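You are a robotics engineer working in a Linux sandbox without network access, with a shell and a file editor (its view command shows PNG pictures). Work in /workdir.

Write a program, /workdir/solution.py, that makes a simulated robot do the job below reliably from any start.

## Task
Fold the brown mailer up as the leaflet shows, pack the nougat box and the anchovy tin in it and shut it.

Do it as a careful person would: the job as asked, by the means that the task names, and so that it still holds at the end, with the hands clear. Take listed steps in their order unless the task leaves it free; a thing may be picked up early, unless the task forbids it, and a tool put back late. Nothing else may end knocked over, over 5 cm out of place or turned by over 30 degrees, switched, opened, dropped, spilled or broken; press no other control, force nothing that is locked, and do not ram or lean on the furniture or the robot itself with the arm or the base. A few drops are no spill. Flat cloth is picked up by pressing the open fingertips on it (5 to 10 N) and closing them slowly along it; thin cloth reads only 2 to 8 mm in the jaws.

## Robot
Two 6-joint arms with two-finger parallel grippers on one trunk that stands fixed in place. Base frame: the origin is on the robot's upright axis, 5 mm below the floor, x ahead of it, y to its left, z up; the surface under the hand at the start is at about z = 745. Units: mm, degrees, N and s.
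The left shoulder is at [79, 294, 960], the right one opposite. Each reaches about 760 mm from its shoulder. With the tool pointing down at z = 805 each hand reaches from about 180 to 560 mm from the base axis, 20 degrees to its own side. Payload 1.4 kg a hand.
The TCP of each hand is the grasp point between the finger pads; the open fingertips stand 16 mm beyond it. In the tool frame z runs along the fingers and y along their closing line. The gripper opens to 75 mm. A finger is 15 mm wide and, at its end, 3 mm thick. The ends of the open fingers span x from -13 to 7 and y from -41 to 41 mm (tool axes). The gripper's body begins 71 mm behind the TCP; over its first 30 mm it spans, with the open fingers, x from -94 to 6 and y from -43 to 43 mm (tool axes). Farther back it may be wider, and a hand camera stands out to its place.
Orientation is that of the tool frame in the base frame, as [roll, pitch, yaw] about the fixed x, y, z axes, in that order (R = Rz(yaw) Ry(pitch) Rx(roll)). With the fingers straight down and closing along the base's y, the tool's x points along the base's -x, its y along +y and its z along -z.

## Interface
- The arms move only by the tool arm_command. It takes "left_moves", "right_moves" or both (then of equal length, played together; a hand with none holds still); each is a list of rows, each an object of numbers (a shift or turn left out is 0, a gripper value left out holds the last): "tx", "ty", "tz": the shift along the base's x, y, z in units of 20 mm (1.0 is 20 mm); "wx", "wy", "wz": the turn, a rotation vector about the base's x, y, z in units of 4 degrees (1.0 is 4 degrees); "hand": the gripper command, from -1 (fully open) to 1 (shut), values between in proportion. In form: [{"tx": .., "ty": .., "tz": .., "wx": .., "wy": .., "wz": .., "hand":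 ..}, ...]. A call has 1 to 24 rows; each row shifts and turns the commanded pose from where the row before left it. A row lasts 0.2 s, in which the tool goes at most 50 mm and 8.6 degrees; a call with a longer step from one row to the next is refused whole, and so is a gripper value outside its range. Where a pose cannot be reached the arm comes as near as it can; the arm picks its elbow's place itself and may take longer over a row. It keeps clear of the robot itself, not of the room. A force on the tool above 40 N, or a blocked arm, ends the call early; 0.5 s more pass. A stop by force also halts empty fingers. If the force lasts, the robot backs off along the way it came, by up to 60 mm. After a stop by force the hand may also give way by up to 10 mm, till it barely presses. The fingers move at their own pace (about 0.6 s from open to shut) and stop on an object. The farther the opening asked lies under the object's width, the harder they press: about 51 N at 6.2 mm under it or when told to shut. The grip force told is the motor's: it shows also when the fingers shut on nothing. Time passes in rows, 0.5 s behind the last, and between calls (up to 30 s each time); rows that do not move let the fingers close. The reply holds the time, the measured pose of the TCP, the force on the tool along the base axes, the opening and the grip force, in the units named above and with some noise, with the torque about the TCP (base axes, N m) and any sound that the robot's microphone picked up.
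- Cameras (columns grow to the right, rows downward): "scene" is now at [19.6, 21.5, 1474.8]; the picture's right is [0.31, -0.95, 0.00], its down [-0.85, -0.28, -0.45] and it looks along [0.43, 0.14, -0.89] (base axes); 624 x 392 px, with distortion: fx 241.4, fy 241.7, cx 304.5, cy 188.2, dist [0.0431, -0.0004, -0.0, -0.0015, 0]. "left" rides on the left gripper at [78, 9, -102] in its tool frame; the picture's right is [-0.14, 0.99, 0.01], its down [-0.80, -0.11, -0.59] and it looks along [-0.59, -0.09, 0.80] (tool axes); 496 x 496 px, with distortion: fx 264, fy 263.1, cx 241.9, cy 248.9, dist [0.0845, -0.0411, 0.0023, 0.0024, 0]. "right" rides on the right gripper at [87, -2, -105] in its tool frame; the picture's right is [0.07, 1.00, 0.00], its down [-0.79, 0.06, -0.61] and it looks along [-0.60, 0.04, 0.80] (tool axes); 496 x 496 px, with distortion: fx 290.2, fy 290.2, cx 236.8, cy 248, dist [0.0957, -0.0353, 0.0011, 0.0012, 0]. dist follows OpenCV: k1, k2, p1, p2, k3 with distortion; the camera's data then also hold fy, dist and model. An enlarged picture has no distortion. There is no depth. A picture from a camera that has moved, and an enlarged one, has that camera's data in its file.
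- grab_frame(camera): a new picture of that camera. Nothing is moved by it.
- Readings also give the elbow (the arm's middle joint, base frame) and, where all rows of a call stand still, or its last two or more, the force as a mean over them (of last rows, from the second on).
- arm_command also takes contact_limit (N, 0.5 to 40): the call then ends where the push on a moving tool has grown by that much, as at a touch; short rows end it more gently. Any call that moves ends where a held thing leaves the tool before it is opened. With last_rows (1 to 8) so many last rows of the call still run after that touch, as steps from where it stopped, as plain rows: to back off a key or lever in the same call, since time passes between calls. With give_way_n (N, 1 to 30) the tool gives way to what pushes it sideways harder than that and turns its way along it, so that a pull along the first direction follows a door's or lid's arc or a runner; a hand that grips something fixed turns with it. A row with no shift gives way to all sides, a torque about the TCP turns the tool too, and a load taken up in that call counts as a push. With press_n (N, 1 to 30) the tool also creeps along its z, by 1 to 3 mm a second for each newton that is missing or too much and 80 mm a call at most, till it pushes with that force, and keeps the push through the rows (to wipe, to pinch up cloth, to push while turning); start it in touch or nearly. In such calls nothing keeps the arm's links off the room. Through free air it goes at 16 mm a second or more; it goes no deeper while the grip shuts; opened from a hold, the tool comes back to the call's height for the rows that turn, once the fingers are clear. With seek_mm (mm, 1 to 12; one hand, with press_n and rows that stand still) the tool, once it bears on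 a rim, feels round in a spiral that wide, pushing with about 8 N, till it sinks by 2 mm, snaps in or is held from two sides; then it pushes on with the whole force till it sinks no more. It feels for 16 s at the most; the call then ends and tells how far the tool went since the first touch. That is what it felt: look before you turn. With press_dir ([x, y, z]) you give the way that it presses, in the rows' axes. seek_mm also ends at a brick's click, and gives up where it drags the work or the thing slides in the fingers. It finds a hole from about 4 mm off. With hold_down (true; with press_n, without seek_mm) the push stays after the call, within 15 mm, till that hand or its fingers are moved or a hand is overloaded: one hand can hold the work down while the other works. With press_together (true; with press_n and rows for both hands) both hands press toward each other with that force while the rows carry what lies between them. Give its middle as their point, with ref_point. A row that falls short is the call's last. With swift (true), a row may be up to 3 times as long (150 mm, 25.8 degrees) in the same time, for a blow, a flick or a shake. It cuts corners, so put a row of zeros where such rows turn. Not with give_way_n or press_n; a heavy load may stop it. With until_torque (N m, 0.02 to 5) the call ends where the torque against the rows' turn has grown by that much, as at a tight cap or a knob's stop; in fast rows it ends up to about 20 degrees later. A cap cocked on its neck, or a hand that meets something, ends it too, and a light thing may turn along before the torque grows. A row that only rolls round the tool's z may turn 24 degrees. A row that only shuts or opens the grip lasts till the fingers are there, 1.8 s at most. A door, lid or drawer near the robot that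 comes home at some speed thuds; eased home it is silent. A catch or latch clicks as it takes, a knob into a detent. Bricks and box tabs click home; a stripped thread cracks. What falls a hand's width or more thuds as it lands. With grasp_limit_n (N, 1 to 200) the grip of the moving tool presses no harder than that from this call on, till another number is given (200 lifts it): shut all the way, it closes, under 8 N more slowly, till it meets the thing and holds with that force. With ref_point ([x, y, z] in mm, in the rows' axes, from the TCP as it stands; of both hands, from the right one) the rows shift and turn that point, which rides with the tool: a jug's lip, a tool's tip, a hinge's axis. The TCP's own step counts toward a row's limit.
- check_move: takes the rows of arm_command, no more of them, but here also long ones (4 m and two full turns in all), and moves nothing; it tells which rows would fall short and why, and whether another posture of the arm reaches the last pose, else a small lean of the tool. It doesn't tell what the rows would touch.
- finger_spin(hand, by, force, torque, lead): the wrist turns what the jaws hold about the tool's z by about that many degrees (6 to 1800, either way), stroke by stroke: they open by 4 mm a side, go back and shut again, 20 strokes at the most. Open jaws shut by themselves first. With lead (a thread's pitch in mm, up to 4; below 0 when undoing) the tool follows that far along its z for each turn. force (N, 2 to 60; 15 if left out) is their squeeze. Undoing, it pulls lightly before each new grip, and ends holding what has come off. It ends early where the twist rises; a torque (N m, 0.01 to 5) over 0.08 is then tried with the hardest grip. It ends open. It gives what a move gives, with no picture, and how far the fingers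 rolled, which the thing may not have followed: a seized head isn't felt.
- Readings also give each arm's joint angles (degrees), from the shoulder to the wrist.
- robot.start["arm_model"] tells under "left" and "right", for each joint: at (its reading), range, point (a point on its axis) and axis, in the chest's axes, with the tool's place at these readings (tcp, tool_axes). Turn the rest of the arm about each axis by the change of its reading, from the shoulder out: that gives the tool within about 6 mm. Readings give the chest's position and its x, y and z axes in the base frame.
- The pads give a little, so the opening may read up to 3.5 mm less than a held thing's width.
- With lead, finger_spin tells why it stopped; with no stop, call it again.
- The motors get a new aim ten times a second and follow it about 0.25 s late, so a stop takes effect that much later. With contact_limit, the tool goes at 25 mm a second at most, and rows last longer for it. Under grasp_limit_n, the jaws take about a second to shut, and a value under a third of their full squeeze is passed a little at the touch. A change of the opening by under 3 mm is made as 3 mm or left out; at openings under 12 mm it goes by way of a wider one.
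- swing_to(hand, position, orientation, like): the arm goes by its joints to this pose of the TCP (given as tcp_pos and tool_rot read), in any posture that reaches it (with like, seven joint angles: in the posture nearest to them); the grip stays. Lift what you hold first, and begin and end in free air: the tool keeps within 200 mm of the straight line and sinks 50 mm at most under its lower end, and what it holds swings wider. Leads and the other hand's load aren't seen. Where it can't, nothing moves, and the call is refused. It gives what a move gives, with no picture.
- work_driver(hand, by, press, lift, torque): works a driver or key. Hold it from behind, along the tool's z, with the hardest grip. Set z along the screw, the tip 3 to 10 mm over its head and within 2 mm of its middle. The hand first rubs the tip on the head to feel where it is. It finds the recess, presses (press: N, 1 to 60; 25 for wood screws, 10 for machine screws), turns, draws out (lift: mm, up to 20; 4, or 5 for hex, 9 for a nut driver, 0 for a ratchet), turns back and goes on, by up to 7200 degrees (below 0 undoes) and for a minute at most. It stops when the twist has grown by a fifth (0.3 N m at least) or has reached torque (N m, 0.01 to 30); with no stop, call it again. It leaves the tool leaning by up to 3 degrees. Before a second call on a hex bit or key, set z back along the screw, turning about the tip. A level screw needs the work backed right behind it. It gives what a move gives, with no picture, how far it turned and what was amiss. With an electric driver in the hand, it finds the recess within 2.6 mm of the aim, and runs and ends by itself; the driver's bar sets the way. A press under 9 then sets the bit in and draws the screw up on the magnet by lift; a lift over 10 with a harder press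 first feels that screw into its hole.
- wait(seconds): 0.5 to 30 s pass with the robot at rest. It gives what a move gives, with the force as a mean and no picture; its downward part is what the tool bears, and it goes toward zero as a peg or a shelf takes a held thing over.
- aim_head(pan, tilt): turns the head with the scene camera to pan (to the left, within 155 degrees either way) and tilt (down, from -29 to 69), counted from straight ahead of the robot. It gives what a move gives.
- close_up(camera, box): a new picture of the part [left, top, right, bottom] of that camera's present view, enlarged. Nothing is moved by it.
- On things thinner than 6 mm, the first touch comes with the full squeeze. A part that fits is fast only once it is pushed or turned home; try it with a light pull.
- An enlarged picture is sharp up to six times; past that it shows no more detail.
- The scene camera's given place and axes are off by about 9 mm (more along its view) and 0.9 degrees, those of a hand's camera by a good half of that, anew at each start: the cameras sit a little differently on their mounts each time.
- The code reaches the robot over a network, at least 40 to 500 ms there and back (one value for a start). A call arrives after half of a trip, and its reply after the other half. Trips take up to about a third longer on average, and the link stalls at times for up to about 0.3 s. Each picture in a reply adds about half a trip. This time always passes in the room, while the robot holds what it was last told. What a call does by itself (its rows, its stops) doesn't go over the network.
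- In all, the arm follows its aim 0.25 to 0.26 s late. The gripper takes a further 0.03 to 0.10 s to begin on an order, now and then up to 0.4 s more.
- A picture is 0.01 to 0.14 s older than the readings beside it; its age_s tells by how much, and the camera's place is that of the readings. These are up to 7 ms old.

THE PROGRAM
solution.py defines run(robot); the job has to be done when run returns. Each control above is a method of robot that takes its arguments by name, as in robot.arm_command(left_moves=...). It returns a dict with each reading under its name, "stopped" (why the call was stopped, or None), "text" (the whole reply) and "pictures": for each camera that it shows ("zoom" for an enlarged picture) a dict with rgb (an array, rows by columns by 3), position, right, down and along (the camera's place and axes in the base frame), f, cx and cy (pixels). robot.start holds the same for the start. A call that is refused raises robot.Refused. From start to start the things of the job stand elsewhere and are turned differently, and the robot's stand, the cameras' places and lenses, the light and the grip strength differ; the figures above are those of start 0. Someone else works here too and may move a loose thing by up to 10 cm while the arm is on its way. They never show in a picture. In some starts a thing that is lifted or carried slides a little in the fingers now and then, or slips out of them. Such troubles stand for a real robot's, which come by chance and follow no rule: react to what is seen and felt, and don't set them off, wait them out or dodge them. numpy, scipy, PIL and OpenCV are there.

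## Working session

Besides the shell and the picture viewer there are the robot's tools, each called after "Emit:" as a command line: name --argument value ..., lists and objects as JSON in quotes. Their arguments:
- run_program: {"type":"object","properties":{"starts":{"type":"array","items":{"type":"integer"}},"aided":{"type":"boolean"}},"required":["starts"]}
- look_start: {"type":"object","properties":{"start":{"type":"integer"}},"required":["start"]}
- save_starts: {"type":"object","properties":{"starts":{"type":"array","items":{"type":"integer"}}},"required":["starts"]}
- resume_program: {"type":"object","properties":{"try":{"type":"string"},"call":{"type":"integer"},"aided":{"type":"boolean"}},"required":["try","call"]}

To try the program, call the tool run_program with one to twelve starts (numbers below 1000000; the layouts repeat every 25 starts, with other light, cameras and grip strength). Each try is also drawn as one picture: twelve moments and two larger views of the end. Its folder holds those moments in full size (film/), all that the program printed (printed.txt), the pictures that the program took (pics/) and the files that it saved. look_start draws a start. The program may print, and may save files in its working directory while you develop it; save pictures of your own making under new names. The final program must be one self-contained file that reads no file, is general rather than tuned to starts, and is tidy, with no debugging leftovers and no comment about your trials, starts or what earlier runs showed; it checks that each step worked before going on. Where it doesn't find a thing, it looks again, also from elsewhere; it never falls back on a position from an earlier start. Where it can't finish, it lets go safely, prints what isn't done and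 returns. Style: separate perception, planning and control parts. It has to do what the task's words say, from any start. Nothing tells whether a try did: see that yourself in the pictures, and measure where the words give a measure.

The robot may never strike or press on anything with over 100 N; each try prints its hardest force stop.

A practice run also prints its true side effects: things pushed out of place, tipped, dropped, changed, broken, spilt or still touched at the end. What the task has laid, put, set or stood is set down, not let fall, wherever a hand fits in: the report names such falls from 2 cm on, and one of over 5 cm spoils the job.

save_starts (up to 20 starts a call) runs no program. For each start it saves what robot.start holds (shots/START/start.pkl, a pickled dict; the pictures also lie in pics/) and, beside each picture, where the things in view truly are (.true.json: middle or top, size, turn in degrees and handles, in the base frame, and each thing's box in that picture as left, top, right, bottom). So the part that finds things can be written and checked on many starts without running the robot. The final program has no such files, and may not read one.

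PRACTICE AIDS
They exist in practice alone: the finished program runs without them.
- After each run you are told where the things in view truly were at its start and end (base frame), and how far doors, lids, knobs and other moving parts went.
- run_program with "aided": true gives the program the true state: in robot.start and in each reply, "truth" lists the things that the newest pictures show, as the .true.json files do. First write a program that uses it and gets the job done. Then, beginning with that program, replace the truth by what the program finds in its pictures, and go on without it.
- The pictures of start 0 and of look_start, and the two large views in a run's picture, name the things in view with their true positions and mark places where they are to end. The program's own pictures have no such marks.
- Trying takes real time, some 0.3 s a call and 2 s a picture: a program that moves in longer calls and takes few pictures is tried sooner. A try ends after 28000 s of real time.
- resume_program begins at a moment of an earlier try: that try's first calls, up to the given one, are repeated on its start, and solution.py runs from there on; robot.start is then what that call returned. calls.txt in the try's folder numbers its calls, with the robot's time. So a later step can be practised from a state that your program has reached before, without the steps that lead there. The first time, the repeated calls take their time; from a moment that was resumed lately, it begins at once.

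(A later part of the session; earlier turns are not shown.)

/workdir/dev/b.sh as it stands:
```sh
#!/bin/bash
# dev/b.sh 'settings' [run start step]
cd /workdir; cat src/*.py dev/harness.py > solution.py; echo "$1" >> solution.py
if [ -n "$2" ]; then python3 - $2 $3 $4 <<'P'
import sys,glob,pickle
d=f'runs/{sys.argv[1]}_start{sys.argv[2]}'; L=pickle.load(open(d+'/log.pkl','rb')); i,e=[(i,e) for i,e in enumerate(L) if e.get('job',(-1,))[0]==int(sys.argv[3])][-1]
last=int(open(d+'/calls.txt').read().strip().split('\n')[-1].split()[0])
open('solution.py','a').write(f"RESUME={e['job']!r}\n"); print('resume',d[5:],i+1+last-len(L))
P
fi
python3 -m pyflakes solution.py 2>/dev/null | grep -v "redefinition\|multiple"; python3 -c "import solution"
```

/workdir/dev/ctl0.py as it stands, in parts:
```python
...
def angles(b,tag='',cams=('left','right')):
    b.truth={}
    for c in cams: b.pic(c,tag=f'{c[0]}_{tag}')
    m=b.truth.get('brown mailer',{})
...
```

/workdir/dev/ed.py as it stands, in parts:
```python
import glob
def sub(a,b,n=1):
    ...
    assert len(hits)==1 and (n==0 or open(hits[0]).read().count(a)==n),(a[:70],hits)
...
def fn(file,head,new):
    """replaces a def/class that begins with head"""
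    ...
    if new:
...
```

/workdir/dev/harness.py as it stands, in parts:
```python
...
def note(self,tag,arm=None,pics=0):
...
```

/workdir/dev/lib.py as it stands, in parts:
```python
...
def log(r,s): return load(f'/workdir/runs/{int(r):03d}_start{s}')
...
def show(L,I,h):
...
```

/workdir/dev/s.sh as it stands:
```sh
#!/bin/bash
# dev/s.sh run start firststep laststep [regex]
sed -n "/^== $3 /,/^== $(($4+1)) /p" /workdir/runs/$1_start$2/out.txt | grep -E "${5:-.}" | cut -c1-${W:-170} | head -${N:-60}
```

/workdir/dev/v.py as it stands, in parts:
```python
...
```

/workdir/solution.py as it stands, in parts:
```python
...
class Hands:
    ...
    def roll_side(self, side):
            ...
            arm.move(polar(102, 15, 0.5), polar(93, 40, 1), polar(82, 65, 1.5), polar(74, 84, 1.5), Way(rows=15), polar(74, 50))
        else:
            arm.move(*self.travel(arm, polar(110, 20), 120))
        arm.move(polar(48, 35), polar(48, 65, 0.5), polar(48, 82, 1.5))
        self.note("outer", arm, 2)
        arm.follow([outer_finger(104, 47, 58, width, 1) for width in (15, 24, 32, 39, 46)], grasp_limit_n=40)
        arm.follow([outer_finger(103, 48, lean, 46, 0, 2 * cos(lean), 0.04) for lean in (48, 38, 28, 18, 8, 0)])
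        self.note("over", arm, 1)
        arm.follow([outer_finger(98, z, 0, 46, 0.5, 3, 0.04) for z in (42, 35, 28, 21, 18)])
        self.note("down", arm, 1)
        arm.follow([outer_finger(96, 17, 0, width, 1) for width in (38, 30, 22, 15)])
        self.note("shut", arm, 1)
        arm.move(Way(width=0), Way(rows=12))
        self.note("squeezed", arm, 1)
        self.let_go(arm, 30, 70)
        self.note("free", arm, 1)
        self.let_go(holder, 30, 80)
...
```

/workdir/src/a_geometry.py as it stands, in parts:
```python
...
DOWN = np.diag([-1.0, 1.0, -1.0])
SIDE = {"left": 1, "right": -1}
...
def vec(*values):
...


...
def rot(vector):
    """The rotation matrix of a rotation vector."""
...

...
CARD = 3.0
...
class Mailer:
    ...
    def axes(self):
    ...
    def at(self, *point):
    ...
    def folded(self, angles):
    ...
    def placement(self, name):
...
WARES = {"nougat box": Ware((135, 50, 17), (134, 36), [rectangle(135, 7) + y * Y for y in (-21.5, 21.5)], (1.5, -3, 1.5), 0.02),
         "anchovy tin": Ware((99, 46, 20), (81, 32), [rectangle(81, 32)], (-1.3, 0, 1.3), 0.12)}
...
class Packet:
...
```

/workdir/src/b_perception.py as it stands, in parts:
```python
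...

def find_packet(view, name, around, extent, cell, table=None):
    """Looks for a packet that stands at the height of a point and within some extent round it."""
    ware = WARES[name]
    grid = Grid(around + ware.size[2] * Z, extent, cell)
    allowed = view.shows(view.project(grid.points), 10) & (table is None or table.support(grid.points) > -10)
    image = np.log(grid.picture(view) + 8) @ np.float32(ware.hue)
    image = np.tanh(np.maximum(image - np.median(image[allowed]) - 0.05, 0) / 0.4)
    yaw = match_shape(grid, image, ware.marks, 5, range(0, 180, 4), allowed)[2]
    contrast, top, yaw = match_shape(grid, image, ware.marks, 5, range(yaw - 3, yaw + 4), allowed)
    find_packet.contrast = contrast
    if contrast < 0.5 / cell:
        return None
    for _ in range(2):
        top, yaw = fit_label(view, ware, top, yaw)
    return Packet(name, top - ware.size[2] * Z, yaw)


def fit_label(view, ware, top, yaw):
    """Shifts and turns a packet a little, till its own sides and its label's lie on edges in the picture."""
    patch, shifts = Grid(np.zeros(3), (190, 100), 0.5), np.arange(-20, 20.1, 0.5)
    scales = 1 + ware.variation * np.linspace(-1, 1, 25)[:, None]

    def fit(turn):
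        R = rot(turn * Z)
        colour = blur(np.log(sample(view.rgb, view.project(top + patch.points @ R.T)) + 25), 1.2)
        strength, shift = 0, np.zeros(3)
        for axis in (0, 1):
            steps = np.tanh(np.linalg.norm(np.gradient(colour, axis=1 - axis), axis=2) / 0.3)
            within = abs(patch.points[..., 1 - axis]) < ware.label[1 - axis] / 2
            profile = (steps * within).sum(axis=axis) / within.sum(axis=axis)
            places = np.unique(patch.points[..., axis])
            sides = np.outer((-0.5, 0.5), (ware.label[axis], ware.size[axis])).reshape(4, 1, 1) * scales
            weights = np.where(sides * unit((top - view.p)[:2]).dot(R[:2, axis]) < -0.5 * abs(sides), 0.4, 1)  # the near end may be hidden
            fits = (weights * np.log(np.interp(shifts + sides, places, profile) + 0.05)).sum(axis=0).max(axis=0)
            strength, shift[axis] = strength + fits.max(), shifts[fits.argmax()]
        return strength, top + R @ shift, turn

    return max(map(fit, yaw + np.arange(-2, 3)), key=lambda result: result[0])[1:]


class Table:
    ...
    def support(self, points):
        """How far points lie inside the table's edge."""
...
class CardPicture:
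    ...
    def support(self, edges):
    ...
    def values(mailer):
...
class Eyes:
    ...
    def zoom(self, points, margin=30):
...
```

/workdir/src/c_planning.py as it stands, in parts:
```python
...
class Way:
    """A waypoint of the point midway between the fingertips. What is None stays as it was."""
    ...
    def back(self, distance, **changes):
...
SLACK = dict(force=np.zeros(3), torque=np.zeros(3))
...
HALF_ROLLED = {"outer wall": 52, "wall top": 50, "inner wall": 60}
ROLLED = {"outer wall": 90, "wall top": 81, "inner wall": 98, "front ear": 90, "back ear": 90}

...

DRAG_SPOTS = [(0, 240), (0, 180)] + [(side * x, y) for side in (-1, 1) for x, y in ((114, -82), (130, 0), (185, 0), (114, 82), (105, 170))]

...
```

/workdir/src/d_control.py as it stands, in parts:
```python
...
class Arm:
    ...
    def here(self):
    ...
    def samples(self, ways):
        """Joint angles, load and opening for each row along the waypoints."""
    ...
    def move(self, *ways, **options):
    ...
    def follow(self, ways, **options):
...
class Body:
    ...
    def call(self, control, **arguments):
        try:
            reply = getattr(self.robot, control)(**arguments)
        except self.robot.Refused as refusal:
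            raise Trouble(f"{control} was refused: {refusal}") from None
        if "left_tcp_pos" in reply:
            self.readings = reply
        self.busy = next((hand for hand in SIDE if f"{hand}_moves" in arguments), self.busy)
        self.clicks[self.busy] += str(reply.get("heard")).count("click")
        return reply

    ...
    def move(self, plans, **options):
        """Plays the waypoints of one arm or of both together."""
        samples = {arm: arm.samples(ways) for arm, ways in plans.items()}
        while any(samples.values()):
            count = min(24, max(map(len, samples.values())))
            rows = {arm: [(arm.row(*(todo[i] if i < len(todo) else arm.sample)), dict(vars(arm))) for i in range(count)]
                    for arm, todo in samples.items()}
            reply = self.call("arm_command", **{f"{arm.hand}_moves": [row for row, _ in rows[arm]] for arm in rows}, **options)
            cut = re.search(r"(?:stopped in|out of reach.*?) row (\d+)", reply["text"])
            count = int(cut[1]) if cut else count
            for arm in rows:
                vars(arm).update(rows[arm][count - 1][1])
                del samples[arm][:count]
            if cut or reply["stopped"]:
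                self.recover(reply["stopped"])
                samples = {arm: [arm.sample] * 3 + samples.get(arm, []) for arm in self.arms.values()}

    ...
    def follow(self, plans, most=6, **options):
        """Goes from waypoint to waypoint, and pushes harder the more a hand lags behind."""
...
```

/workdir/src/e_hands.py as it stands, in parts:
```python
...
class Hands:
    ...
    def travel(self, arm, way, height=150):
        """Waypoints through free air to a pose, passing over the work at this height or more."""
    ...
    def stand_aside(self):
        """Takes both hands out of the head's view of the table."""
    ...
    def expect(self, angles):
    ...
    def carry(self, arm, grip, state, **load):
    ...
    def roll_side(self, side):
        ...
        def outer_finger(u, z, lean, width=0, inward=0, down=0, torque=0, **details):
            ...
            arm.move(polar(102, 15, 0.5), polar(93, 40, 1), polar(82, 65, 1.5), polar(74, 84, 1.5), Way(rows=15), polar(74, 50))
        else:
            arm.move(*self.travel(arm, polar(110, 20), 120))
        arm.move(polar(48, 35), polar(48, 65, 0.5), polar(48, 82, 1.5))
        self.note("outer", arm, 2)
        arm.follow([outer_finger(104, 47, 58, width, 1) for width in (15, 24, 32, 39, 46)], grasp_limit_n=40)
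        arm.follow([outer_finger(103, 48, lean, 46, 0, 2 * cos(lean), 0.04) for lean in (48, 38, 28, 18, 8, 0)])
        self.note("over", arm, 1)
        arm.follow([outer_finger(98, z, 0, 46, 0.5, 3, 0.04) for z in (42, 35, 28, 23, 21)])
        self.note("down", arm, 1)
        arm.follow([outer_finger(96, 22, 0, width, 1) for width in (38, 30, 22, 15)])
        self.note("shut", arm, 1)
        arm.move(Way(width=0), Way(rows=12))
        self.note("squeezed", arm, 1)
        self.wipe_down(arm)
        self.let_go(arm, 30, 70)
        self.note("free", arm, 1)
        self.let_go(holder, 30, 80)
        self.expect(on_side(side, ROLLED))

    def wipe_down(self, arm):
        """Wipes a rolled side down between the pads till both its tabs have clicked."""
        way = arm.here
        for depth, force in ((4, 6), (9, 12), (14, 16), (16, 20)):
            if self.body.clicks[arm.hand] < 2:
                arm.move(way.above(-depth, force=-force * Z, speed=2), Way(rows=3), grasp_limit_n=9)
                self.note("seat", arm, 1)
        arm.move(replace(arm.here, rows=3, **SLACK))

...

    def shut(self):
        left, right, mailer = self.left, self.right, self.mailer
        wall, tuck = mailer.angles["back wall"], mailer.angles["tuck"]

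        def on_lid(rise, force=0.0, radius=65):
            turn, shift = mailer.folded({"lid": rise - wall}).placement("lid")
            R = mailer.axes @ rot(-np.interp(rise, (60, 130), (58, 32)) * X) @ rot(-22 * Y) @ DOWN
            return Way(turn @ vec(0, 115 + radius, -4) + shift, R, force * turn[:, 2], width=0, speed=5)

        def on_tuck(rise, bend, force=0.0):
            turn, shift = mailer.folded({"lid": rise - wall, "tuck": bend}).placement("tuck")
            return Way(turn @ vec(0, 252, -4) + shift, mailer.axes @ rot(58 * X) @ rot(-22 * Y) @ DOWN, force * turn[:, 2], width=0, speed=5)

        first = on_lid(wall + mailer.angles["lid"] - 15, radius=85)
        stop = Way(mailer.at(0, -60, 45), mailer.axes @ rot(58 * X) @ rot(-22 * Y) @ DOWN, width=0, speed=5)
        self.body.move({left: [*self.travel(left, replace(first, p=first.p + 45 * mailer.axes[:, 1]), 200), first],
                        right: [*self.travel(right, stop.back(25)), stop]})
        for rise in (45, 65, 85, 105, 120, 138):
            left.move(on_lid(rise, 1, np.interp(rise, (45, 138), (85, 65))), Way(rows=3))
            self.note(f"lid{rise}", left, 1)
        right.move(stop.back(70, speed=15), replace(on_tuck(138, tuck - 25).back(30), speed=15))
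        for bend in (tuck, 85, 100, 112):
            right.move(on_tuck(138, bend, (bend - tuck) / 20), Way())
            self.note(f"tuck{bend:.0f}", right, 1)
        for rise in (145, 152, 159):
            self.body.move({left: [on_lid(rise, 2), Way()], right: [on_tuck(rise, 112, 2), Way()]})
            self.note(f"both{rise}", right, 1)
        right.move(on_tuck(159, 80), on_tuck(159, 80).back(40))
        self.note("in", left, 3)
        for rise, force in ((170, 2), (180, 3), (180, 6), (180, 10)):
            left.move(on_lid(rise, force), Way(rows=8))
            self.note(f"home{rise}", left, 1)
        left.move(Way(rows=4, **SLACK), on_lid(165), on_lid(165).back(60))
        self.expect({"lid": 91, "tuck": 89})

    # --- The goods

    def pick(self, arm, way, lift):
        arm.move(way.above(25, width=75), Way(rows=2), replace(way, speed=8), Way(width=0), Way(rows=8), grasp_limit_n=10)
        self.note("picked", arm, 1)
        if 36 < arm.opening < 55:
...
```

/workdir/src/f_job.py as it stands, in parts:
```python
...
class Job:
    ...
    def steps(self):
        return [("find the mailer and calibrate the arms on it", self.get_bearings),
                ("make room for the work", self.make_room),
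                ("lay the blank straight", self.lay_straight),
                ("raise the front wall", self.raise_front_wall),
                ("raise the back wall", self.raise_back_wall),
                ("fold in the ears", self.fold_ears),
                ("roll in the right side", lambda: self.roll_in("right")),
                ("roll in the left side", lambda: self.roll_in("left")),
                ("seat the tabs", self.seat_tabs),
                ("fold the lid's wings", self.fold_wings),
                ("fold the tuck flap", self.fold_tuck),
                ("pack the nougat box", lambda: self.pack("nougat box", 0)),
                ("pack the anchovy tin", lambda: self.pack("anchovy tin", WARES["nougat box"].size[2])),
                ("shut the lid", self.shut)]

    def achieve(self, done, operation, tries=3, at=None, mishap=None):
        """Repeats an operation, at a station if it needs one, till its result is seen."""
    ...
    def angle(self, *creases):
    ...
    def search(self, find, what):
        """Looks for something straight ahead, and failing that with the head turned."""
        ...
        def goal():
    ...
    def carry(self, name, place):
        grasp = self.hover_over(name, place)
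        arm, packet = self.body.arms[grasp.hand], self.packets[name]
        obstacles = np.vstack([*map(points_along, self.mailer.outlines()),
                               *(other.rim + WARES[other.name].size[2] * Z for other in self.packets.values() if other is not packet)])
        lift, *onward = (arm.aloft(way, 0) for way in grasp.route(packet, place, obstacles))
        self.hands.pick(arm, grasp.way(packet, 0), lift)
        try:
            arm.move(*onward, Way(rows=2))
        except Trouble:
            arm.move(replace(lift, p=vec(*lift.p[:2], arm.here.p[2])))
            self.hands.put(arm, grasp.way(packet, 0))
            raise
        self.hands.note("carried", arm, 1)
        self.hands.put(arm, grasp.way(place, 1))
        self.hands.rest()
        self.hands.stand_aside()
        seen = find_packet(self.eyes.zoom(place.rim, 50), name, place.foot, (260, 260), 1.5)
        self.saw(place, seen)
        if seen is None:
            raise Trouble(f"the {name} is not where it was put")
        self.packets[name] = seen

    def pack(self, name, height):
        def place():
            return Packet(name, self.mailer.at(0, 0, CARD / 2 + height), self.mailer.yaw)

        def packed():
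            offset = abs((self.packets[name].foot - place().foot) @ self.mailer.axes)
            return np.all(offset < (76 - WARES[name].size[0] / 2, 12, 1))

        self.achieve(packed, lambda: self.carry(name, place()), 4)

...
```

View /workdir/dev/m.png

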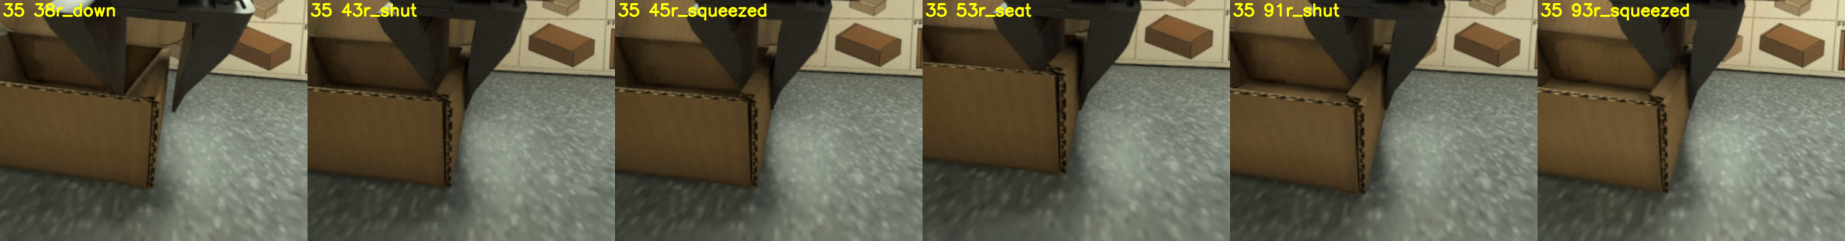

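```bash
cd /workdir && python3 - <<'E'
exec(open('/workdir/dev/ed.py').read())
sub('''for z in (42, 35, 28, 23, 21)])''','''for z in (42, 35, 28, 21, 18)])''')
sub('''        arm.follow([outer_finger(96, 22, 0, width, 1) for width in (38, 30, 22, 15)])
        self.note("shut", arm, 1)
        arm.move(Way(width=0), Way(rows=12))
        self.note("squeezed", arm, 1)
        self.wipe_down(arm)
''','''        for widths in ((38, 30, 22, 15), (26, 20, 15), (26, 20, 15)):
            if self.body.clicks[side] < 2:
                arm.follow([outer_finger(96, 17, 0, width, 1) for width in widths], grasp_limit_n=45)
                self.note("shut", arm, 1)
                arm.move(Way(width=0), Way(rows=12))
                self.note("squeezed", arm, 1)
                self.wipe_down(arm)
''')
sub('''((4, 6), (9, 12), (14, 16), (16, 20)):
            if self.body.clicks[arm.hand] < 2:''','''((4, 6), (9, 12), (13, 16)):
            if self.body.clicks[arm.hand] < 2 and arm.opening < 12:''')
sub('''        self.busy = next((hand for hand in SIDE if f"{hand}_moves" in arguments), self.busy)
''','')
sub('''        samples = {arm: arm.samples(ways) for arm, ways in plans.items()}
''','''        samples = {arm: arm.samples(ways) for arm, ways in plans.items()}
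        self.busy = next(iter(plans)).hand
''')
E
dev/s.sh 066 43 13 13; python3 dev/v.py 066 43 '13:.*(look|_in|both159|tuck112|lid138)' 4 0.75 1
```

```text
== 13 shut the lid #749 t1523 cpu35
. lid45 #753 t1534 l e[1 -2 2] F[0 -1 1] w0.0 | 448 10 -1 liw=97 l=-45
. lid65 #755 t1537 l e[0 0 1] F[0 -1 0] w0.0 | 448 9 -1 l=-29
. lid85 #757 t1540 l e[1 0 2] F[0 -1 0] w0.0 | 447 9 -1 l=-11
. lid105 #759 t1543 l e[0 0 0] F[0 -1 0] w0.0 | 447 9 -1 bw=91 l=9
. lid120 #761 t1546 l e[1 -1 2] F[0 -1 0] w0.0 | 447 9 -1 l=24
. lid138 #763 t1549 l e[1 -2 5] F[0 -1 -1] w0.0 | 447 9 -1 l=42
. tuck68 #766 t1555 r e[-1 0 0] F[0 0 0] w0.0 | 447 9 -1 t=78
. tuck85 #768 t1558 r e[-1 -1 0] F[0 1 -1] w0.0 | 447 9 -1 l=43 t=90
. tuck100 #770 t1560 r e[0 1 0] F[0 1 -1] w0.0 | 447 9 -1 t=104
. tuck112 #772 t1562 r e[1 0 1] F[0 2 -1] w0.0 | 447 9 -1 t=112
. both145 #774 t1564 r e[1 0 -2] F[0 2 0] w0.0 | 447 9 -1 l=49 t=114
. both152 #776 t1566 r e[0 0 -1] F[0 2 0] w0.0 | 447 9 -1 l=56
. both159 #778 t1568 r e[0 0 -3] F[0 2 0] w0.0 | 447 9 -1 l=63
. in #780 t1572 l e[1 -1 3] F[0 -1 -2] w0.0 | 447 9 -1 t=105
. home170 #783 t1577 l e[1 -1 4] F[0 0 -2] w0.0 | 447 9 -1 l=75 t=101
. home180 #785 t1580 l e[1 -1 2] F[0 0 -3] w0.0 | 447 9 -1 l=87 t=92
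. home180 #787 t1584 l e[0 0 -3] F[0 0 -6] w0.0 | 447 9 -1 l=92 t=88
. home180 #789 t1587 l e[0 1 -4] F[0 0 -10] w0.0 | 447 9 -1
LOOK #792 t1597 q0.91 447 9 -1 (-0 +0 -0 -0) bw=91 l=89(92) t=88
DONE
```

View /workdir/dev/m.png

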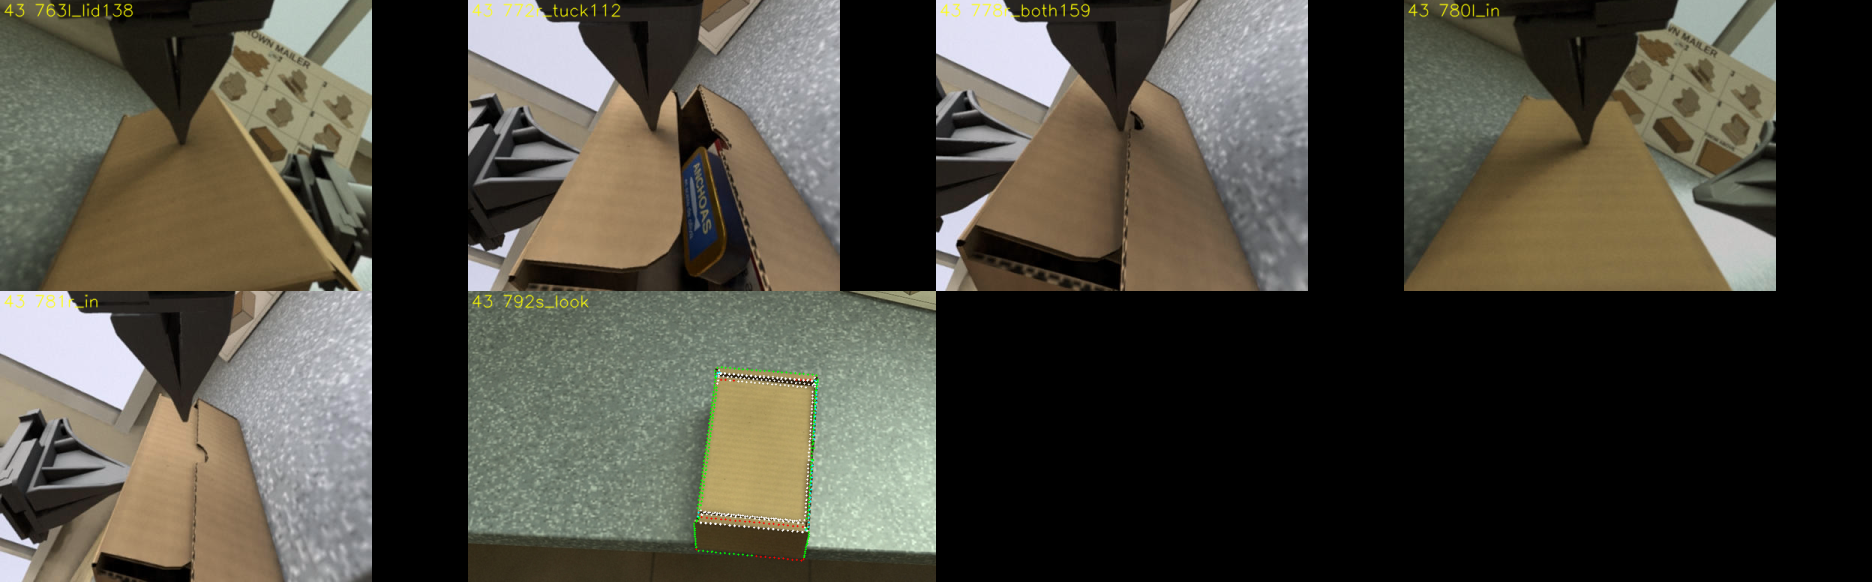

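```bash
cd /workdir && grep -hE "SAW|TROUBLE" runs/06[3-6]_*/out.txt | grep -v " p[0-9]* \[" | cut -c1-150 | head -40
```

```text
SAW #189 nou [415.3 9.7 733.9] -0 -> ([11.5, -0.5], -1) c0.44 true ([411.0, 15.0, 744.0], 0.0, 0)
SAW #215 nou [415.4 9.6 733.9] -0 -> ([-11.0, 0.0], -1) c0.37 true ([400.0, 14.0, 744.0], 0.0, 0)
SAW #241 nou [415.1 8.7 733.9] -1 -> ([13.5, -0.5], 0) c0.44 true ([412.0, 11.0, 744.0], 0.0, 0)
SAW #267 nou [415. 7.6 733.9] -1 -> ([-17.5, -2.5], 0) c0.36 true ([395.0, 10.0, 744.0], 0.0, 0)
SAW #26 nou [415.3 9.7 733.9] -0 -> ([-1.5, 2.5], -1) c0.51 true ([411.0, 14.0, 744.0], 0.0, 0)
SAW #54 anc [415.3 9.6 750.9] -0 -> ([0.5, 0.5], -1) c0.80 true ([414.0, 12.0, 763.0], 180.0, 0)
SAW #120 nou [485. 560. 740.5] 60 -> ([4.2, -3.5], 0) c0.73 true ([483.0, 564.0, 751.0], -120.0, 0)
SAW #147 anc [575. -310. 740.5] 150 -> ([1.1, 4.8], 0) c0.64 true ([578.0, -303.0, 752.0], -30.0, 0)
SAW #701 nou [417.9 10.7 743.5] -1 -> None c0.13 true ([419.0, 17.0, 754.0], 179.0, 0)
TROUBLE the nougat box is not where it was put
TROUBLE the nougat box is not to be seen
TROUBLE the nougat box is not to be seen
TROUBLE the nougat box is not to be seen
SAW #119 nou [230. 605. 742.9] 0 -> ([-0.5, -2.0], 1) c0.56 true ([235.0, 604.0, 750.0], 1.0, 0)
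SAW #146 anc [500. -310. 742.9] 90 -> ([2.0, -1.5], 0) c0.45 true ([505.0, -318.0, 750.0], -90.0, 0)
TROUBLE the packet has slipped out of the jaws
SAW #712 nou [410.4 6.5 745.9] 0 -> None c0.30 true ([414.0, 4.0, 753.0], 0.0, 0)
TROUBLE the nougat box is not where it was put
TROUBLE the nougat box is not to be seen
TROUBLE the nougat box is not to be seen
SAW #119 nou [410. 575. 737.4] 0 -> ([5.0, -1.5], 0) c0.53 true ([405.0, 580.0, 748.0], -179.0, 0)
SAW #146 anc [470. -400. 737.4] 0 -> ([16.5, 14.5], 0) c0.61 true ([490.0, -379.0, 749.0], 1.0, 0)
SAW #119 nou [290. -430. 734.3] 90 -> ([0.5, 8.0], 0) c0.59 true ([294.0, -430.0, 743.0], 89.0, 0)
TROUBLE the packet has slipped out of the jaws
SAW #169 anc [545. 410. 734.3] 0 -> ([5.0, -3.0], 0) c0.55 true ([561.0, 401.0, 744.0], -1.0, 0)
SAW #704 nou [414. 8.3 737.3] -0 -> None c0.11 true ([422.0, 3.0, 746.0], 180.0, 0)
TROUBLE the nougat box is not where it was put
TROUBLE the nougat box is not to be seen
TROUBLE the nougat box is not to be seen
TROUBLE the nougat box is not to be seen
SAW #120 nou [530. 545. 745.4] 0 -> ([-0.5, -3.0], -1) c0.56 true ([528.0, 545.0, 754.0], -1.0, 0)
SAW #147 anc [470. -400. 745.4] 0 -> ([5.0, 6.0], 0) c0.47 true ([476.0, -396.0, 756.0], -180.0, 0)
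SAW #718 nou [447.4 10.2 748.4] -1 -> ([-3.0, 2.1], 0) c0.52 true ([446.0, 12.0, 757.0], -1.0, 0)
SAW #746 anc [447.4 10.4 765.4] -1 -> ([1.5, 1.0], 0) c0.74 true ([448.0, 11.0, 776.0], 179.0, 0)
```

```bash
cd /workdir && dev/s.sh 066 35 1 1; dev/s.sh 066 31 11 11 | head -12;  dev/s.sh 066 38 1 1; python3 - <<'E'
exec(open('/workdir/dev/lib.py').read())
L=log(66,35); show(L,range(124,143,2),'right')
E
python3 dev/v.py 066 35,31,43 '^(1|11|12):.*(picked|carried)' 8 0.45
```

```text
== 1 make room for the work #85 t144 cpu7
stations [[405.0, 140.0], [405.0, 140.0], [405.0, 35.0], [370.0, 180.0], [410.0, 10.0]]
SAW #97 nou [407.9 471. 737.4] 13 -> ([-0.5, 1.4], 0) c0.79 true ([399.0, 477.0, 748.0], -166.0, 0) left p15 [13 0] w13
. picked #99 t168 l e[-2 1 -2] F[0 0 0] w48.5 | 509 151 8
. carried #103 t178 l e[-1 -4 -3] F[0 0 0] w48.5 | 509 151 8
. placed #115 t190 l e[2 2 2] F[0 0 1] w48.5 | 509 151 8
SAW #119 nou [410. 575. 737.4] 0 -> ([5.0, -1.5], 0) c0.53 true ([405.0, 580.0, 748.0], -179.0, 0)
LOOK #121 t207 q1.00 513 144 7 (+4 -7 -2 -1)
SAW #124 anc [464.2 -40.1 737.4] 162 -> ([-9.9, -1.2], 1) c0.59 true ([463.0, -33.0, 749.0], -17.0, 0) right p15 [342 0] w13
. picked #126 t221 r e[-1 0 1] F[0 0 0] w49.2 | 509 151 8
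. carried #130 t231 r e[-2 0 -2] F[0 0 0] w49.2 | 509 151 8
. placed #142 t243 r e[3 -1 1] F[0 0 0] w49.2 | 509 151 8
SAW #146 anc [470. -400. 737.4] 0 -> ([16.5, 14.5], 0) c0.61 true ([490.0, -379.0, 749.0], 1.0, 0)
LOOK #148 t260 q1.00 513 144 7 (+4 -7 -2 -1)
== 2 lay the blank straight #149 t262 cpu11
== 11 pack the nougat box #662 t1191 cpu32
SAW #665 nou [229.5 603. 742.9] 1 -> ([-0.0, 1.5], 0) c0.73 true ([235.0, 604.0, 750.0], 1.0, 0) left p15 [1. 0.] w13
. picked #667 t1203 l e[-1 1 0] F[0 0 0] w49.2 | 414 2 0
NOTE 669 ['stopped in row 11 (left hand): the held thing left the tool'] ['achieve', 'carry']
. carried #673 t1220 l e[-1 -1 2] F[0 0 0] w0.3 | 414 2 0 l=-60 rlw=88 t=69
TROUBLE the packet has slipped out of the jaws
LOOK #677 t1229 q0.88 410 7 0 (-4 +5 +1 +0)
SAW #680 nou [229.5 604.5 742.9] 1 -> None c0.25 true ([257.0, 524.0, 750.0], 1.0, 0) left p15 [1. 0.] w13
SAW #689 nou [251.2 524.1 742.9] 1 -> ([-0.5, 1.0], 0) c0.72 true ([257.0, 524.0, 750.0], 1.0, 0) left p15 [1. 0.] w13
. picked #691 t1260 l e[-2 0 -1] F[0 0 0] w49.2 | 414 2 0
. carried #696 t1276 l e[-3 0 -2] F[0 0 0] w49.2 | 414 2 0
. placed #708 t1289 l e[0 0 1] F[1 0 0] w49.2 | 414 2 0
== 1 make room for the work #85 t150 cpu7
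stations [[405.0, 80.0], [425.0, 80.0], [395.0, 55.0], [400.0, 70.0], [410.0, 10.0]]
SAW #97 nou [293.5 -339.1 734.3] 100 -> ([0.2, -5.5], 0) c0.71 true ([298.0, -346.0, 743.0], 99.0, 0) right p15 [280 270] w12
. picked #99 t175 r e[-2 -1 -1] F[0 0 0] w49.3 | 470 102 143
. carried #103 t184 r e[-1 0 -1] F[0 0 0] w49.3 | 470 102 143
. placed #115 t197 r e[0 0 2] F[1 0 0] w49.3 | 470 102 143
SAW #119 nou [290. -430. 734.3] 90 -> ([0.5, 8.0], 0) c0.59 true ([294.0, -430.0, 743.0], 89.0, 0)
LOOK #121 t215 q1.00 461 108 144 (-9 +6 -0 +1)
SAW #124 anc [504.6 335.9 734.3] 20 -> ([-4.0, 0.2], 0) c0.60 true ([515.0, 331.0, 744.0], 19.0, 0) left p15 [20 0] w13
. picked #126 t228 l e[0 1 1] F[0 0 0] w48.4 | 470 102 143
NOTE 128 ['stopped in row 15 (left hand): the held thing left the tool'] ['park', 'carry']
. carried #130 t239 l e[1 2 3] F[0 0 0] w0.0 | 470 102 143
TROUBLE the packet has slipped out of the jaws
LOOK #134 t249 q1.00 461 108 144 (-9 +6 -0 +1)
SAW #137 anc [500.6 336. 734.3] 20 -> ([51.9, -31.1], -7) c0.44 true ([570.0, 298.0, 744.0], 12.0, 0) left p15 [20 0] w13
SAW #147 anc [559.5 303.7 734.3] 13 -> ([-3.5, 2.9], 0) c0.60 true ([570.0, 298.0, 744.0], 12.0, 0) left p15 [13 0] w13
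. picked #149 t286 l e[1 1 1] F[0 0 0] w48.4 | 470 102 143
. carried #153 t296 l e[-2 1 -2] F[0 0 0] w48.4 | 470 102 143
. placed #165 t308 l e[1 1 4] F[1 0 -1] w48.4 | 470 102 143
SAW #169 anc [545. 410. 734.3] 0 -> ([5.0, -3.0], 0) c0.55 true ([561.0, 401.0, 744.0], -1.0, 0)
LOOK #171 t326 q1.00 461 108 144 (-9 +6 -0 +1)
== 2 lay the blank straight #172 t328 cpu13
128 arm_c 229.6 [ 477. -386.  796.] [-13.  35. 102.  23.   5.  10.] F [-5.3, 1.3, -1.8] w 49.2 7.2 motor [ 528. -405.  993.] 
132 arm_c 233.6 [ 479. -386.  782.] [-13.  37. 102.  20.   6.  11.] F [-0.9, 0.9, 0.4] w 49.2 6.4 motor [ 529. -406.  979.] 
134 arm_c 235.7 [ 480. -386.  781.] [-13.  37. 103.  19.   6.  11.] F [-0.4, 0.5, 0.6] w 49.2 6.7 motor [ 528. -406.  978.] 
136 arm_c 237.8 [ 477. -386.  775.] [-13.  38. 103.  19.   6.  11.] F [0.2, 0.7, 1.6] w 49.2 6.0 motor [ 529. -406.  971.] 
138 arm_c 239.9 [ 480. -386.  769.] [-13.  39. 103.  18.   6.  11.] F [-0.4, -0.5, 0.2] w 49.2 6.6 motor [ 530. -406.  966.] 
140 arm_c 242.1 [ 482. -386.  767.] [-13.  39. 103.  17.   6.  11.] F [1.0, -0.7, 4.6] w 49.2 6.4 motor [ 530. -406.  965.] 
```

View /workdir/dev/m.png

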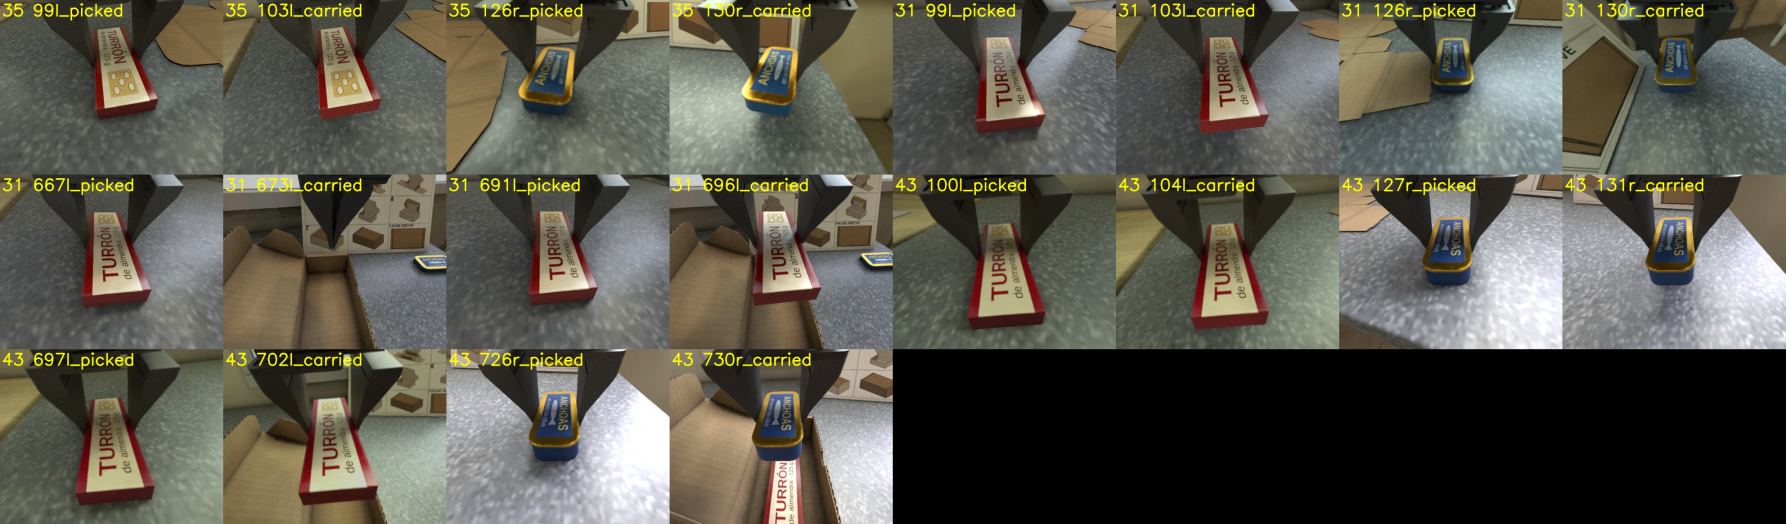

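```bash
cd /workdir && python3 - <<'E'
exec(open('/workdir/dev/ed.py').read())
sub('''def find_packet(view, name, around, extent, cell, table=None):''','''def find_packet(view, name, around, extent, cell, where=lambda points: True):''')
sub('''& (table is None or table.support(grid.points) > -10)''','''& where(grid.points)''')
sub('''def fit_label(view, ware, top, yaw):''','''def packet_candidates(view, name, table):
    """The few places on the table that look most like a packet."""
    def where(points):
        return np.all([table.support(points) > -10] + [np.linalg.norm(points - other.foot, axis=-1) > 90 for other in found], axis=0)

    found = []
    while len(found) < 3 and (packet := find_packet(view, name, table.grid.centre, (700, 1400), 2.5, where)):
        found.append(packet)
        yield packet


def fit_label(view, ware, top, yaw):''')
fn('f','def find_packet','''
    def spot(self, name, near):
        """The packet as a close view shows it near some place, or None."""
        inside = np.all(abs((near.foot - self.mailer.centre) @ self.mailer.axes)[:2] < (85, 50)) and not self.mailer.spread
        foot = packed_place(self.mailer, name).foot if inside else near.foot
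        return find_packet(self.eyes.zoom(near.rim, 50), name, foot, (260, 260), 1.5)

    def find_packet(self, name):
        def find(view):
            return next(filter(None, (self.spot(name, rough) for rough in packet_candidates(view, name, self.table))), None)

        self.hands.stand_aside()
        self.packets[name] = self.search(find, name)
''')
sub('''        seen = find_packet(self.eyes.zoom(place.rim, 50), name, place.foot, (260, 260), 1.5)
''','''        seen = self.spot(name, place)
''')
fn('f','def pack(','''
    def pack(self, name):
        def packed():
            offset = abs((self.packets[name].foot - packed_place(self.mailer, name).foot) @ self.mailer.axes)
            return np.all(offset < (76 - WARES[name].size[0] / 2, 12, 1))

        self.achieve(packed, lambda: self.carry(name, packed_place(self.mailer, name)), 5, at=self.stations.packing)
''')
sub('''self.pack("nougat box", 0)''','''self.pack("nougat box")''')
sub('''self.pack("anchovy tin", WARES["nougat box"].size[2])''','''self.pack("anchovy tin")''')
sub('''DRAG_SPOTS = ''','''def packed_place(mailer, name):
    """The packets go one on the other in the middle of the box, where the lid's wings and tuck pass them."""
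    beneath = list(WARES.values())[:list(WARES).index(name)]
    return Packet(name, mailer.at(0, 0, CARD / 2 + sum(ware.size[2] for ware in beneath)), mailer.yaw)


DRAG_SPOTS = ''')
E
grep -n "moved\|someone\|Someone" runs/0[56]*/printed.txt | head; grep -h "LOOK" runs/066_*/out.txt | awk '{print $4}' | sort | uniq -c | head -5
```

```text
      3 q0.85
      1 q0.86
      4 q0.87
      4 q0.88
      4 q0.89
```

```bash
cd /workdir && python3 - <<'E'
exec(open('/workdir/dev/ed.py').read())
fn('e','def shut(','''
    def shut(self):
        """One hand brings the lid down while the other bends the tuck in behind the front wall."""
        left, right, mailer = self.left, self.right, self.mailer
        wall, tuck = mailer.angles["back wall"], min(mailer.angles["tuck"], 80)
        from_front = mailer.axes @ rot(58 * X) @ rot(-22 * Y) @ DOWN

        def on_lid(rise, force=0.0):
            turn, shift = mailer.folded({"lid": rise - wall}).placement("lid")
            R = mailer.axes @ rot(-np.interp(rise, (60, 130), (58, 32)) * X) @ rot(-22 * Y) @ DOWN
            return Way(turn @ vec(0, np.interp(rise, (45, 138), (200, 180)), -4) + shift, R, force * turn[:, 2], width=0, speed=5)

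        def on_tuck(rise, bend, force=0.0):
            turn, shift = mailer.folded({"lid": rise - wall, "tuck": bend}).placement("tuck")
            return Way(turn @ vec(0, 252, -4) + shift, from_front, force * turn[:, 2], width=0, speed=5)

        start = min(wall + mailer.angles["lid"], 138)
        first, stop = on_lid(start - 15), Way(mailer.at(0, -60, 45), from_front, width=0, speed=5)
        left.move(*self.travel(left, replace(first, p=first.p + 45 * mailer.axes[:, 1]), 200), first)
        if start < 115:
            right.move(*self.travel(right, stop.back(25)), stop)
        left.move(*(on_lid(rise, 1) for rise in np.linspace(start, 138, 10)), Way(rows=3))
        self.note("lid138", left, 1)
        beside = on_tuck(138, tuck - 25).back(30, speed=15)
        right.move(*([stop.back(70, speed=15), beside] if start < 115 else self.travel(right, beside)))
        for bend in (tuck, 85, 100, 112):
            right.move(on_tuck(138, bend, (bend - tuck) / 20), Way())
        self.note("tuck112", right, 1)
        for rise in (145, 152, 159):
            self.body.move({left: [on_lid(rise, 2), Way()], right: [on_tuck(rise, 112, 2), Way()]})
        self.note("both159", right, 1)
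        right.move(on_tuck(159, 80), on_tuck(159, 80).back(40))
        for rise, force in ((170, 2), (180, 3), (180, 6), (180, 10)):
            left.move(on_lid(rise, force), Way(rows=8))
            self.note(f"home{rise}", left, 1)
        gap = (left.here.p - left.goal.p)[2]
        left.move(Way(rows=4, **SLACK), on_lid(165), on_lid(135), on_lid(135).back(40, speed=15))
        self.expect({"lid": 91, "tuck": 89})
        return gap < 3
''')
fn('f','def shut(','''
    def shut(self):
        felt_home = [False]
        self.achieve(lambda: felt_home[-1] and self.angle("back wall", "lid") > 171, lambda: felt_home.append(self.hands.shut()),
                     mishap=AJAR)
''')
sub('''ROLLED = {"outer wall": 90''','''AJAR = {"lid": 52, "tuck": 68}
ROLLED = {"outer wall": 90''')
E
sed -i 's/^AJAR.*//' /dev/null; sed -n 32,40p src/c_planning.py; dev/b.sh ''
```

```text
WALLS_UP = {"front wall": 90, "back wall": 87, "lid": -44}
HALF_ROLLED = {"outer wall": 52, "wall top": 50, "inner wall": 60}
AJAR = {"lid": 52, "tuck": 68}
ROLLED = {"outer wall": 90, "wall top": 81, "inner wall": 98, "front ear": 90, "back ear": 90}


def on_side(side, angles):
    return {f"{side} {name}": angle for name, angle in angles.items()}

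sed: couldn't edit /dev/null: not a regular file
```

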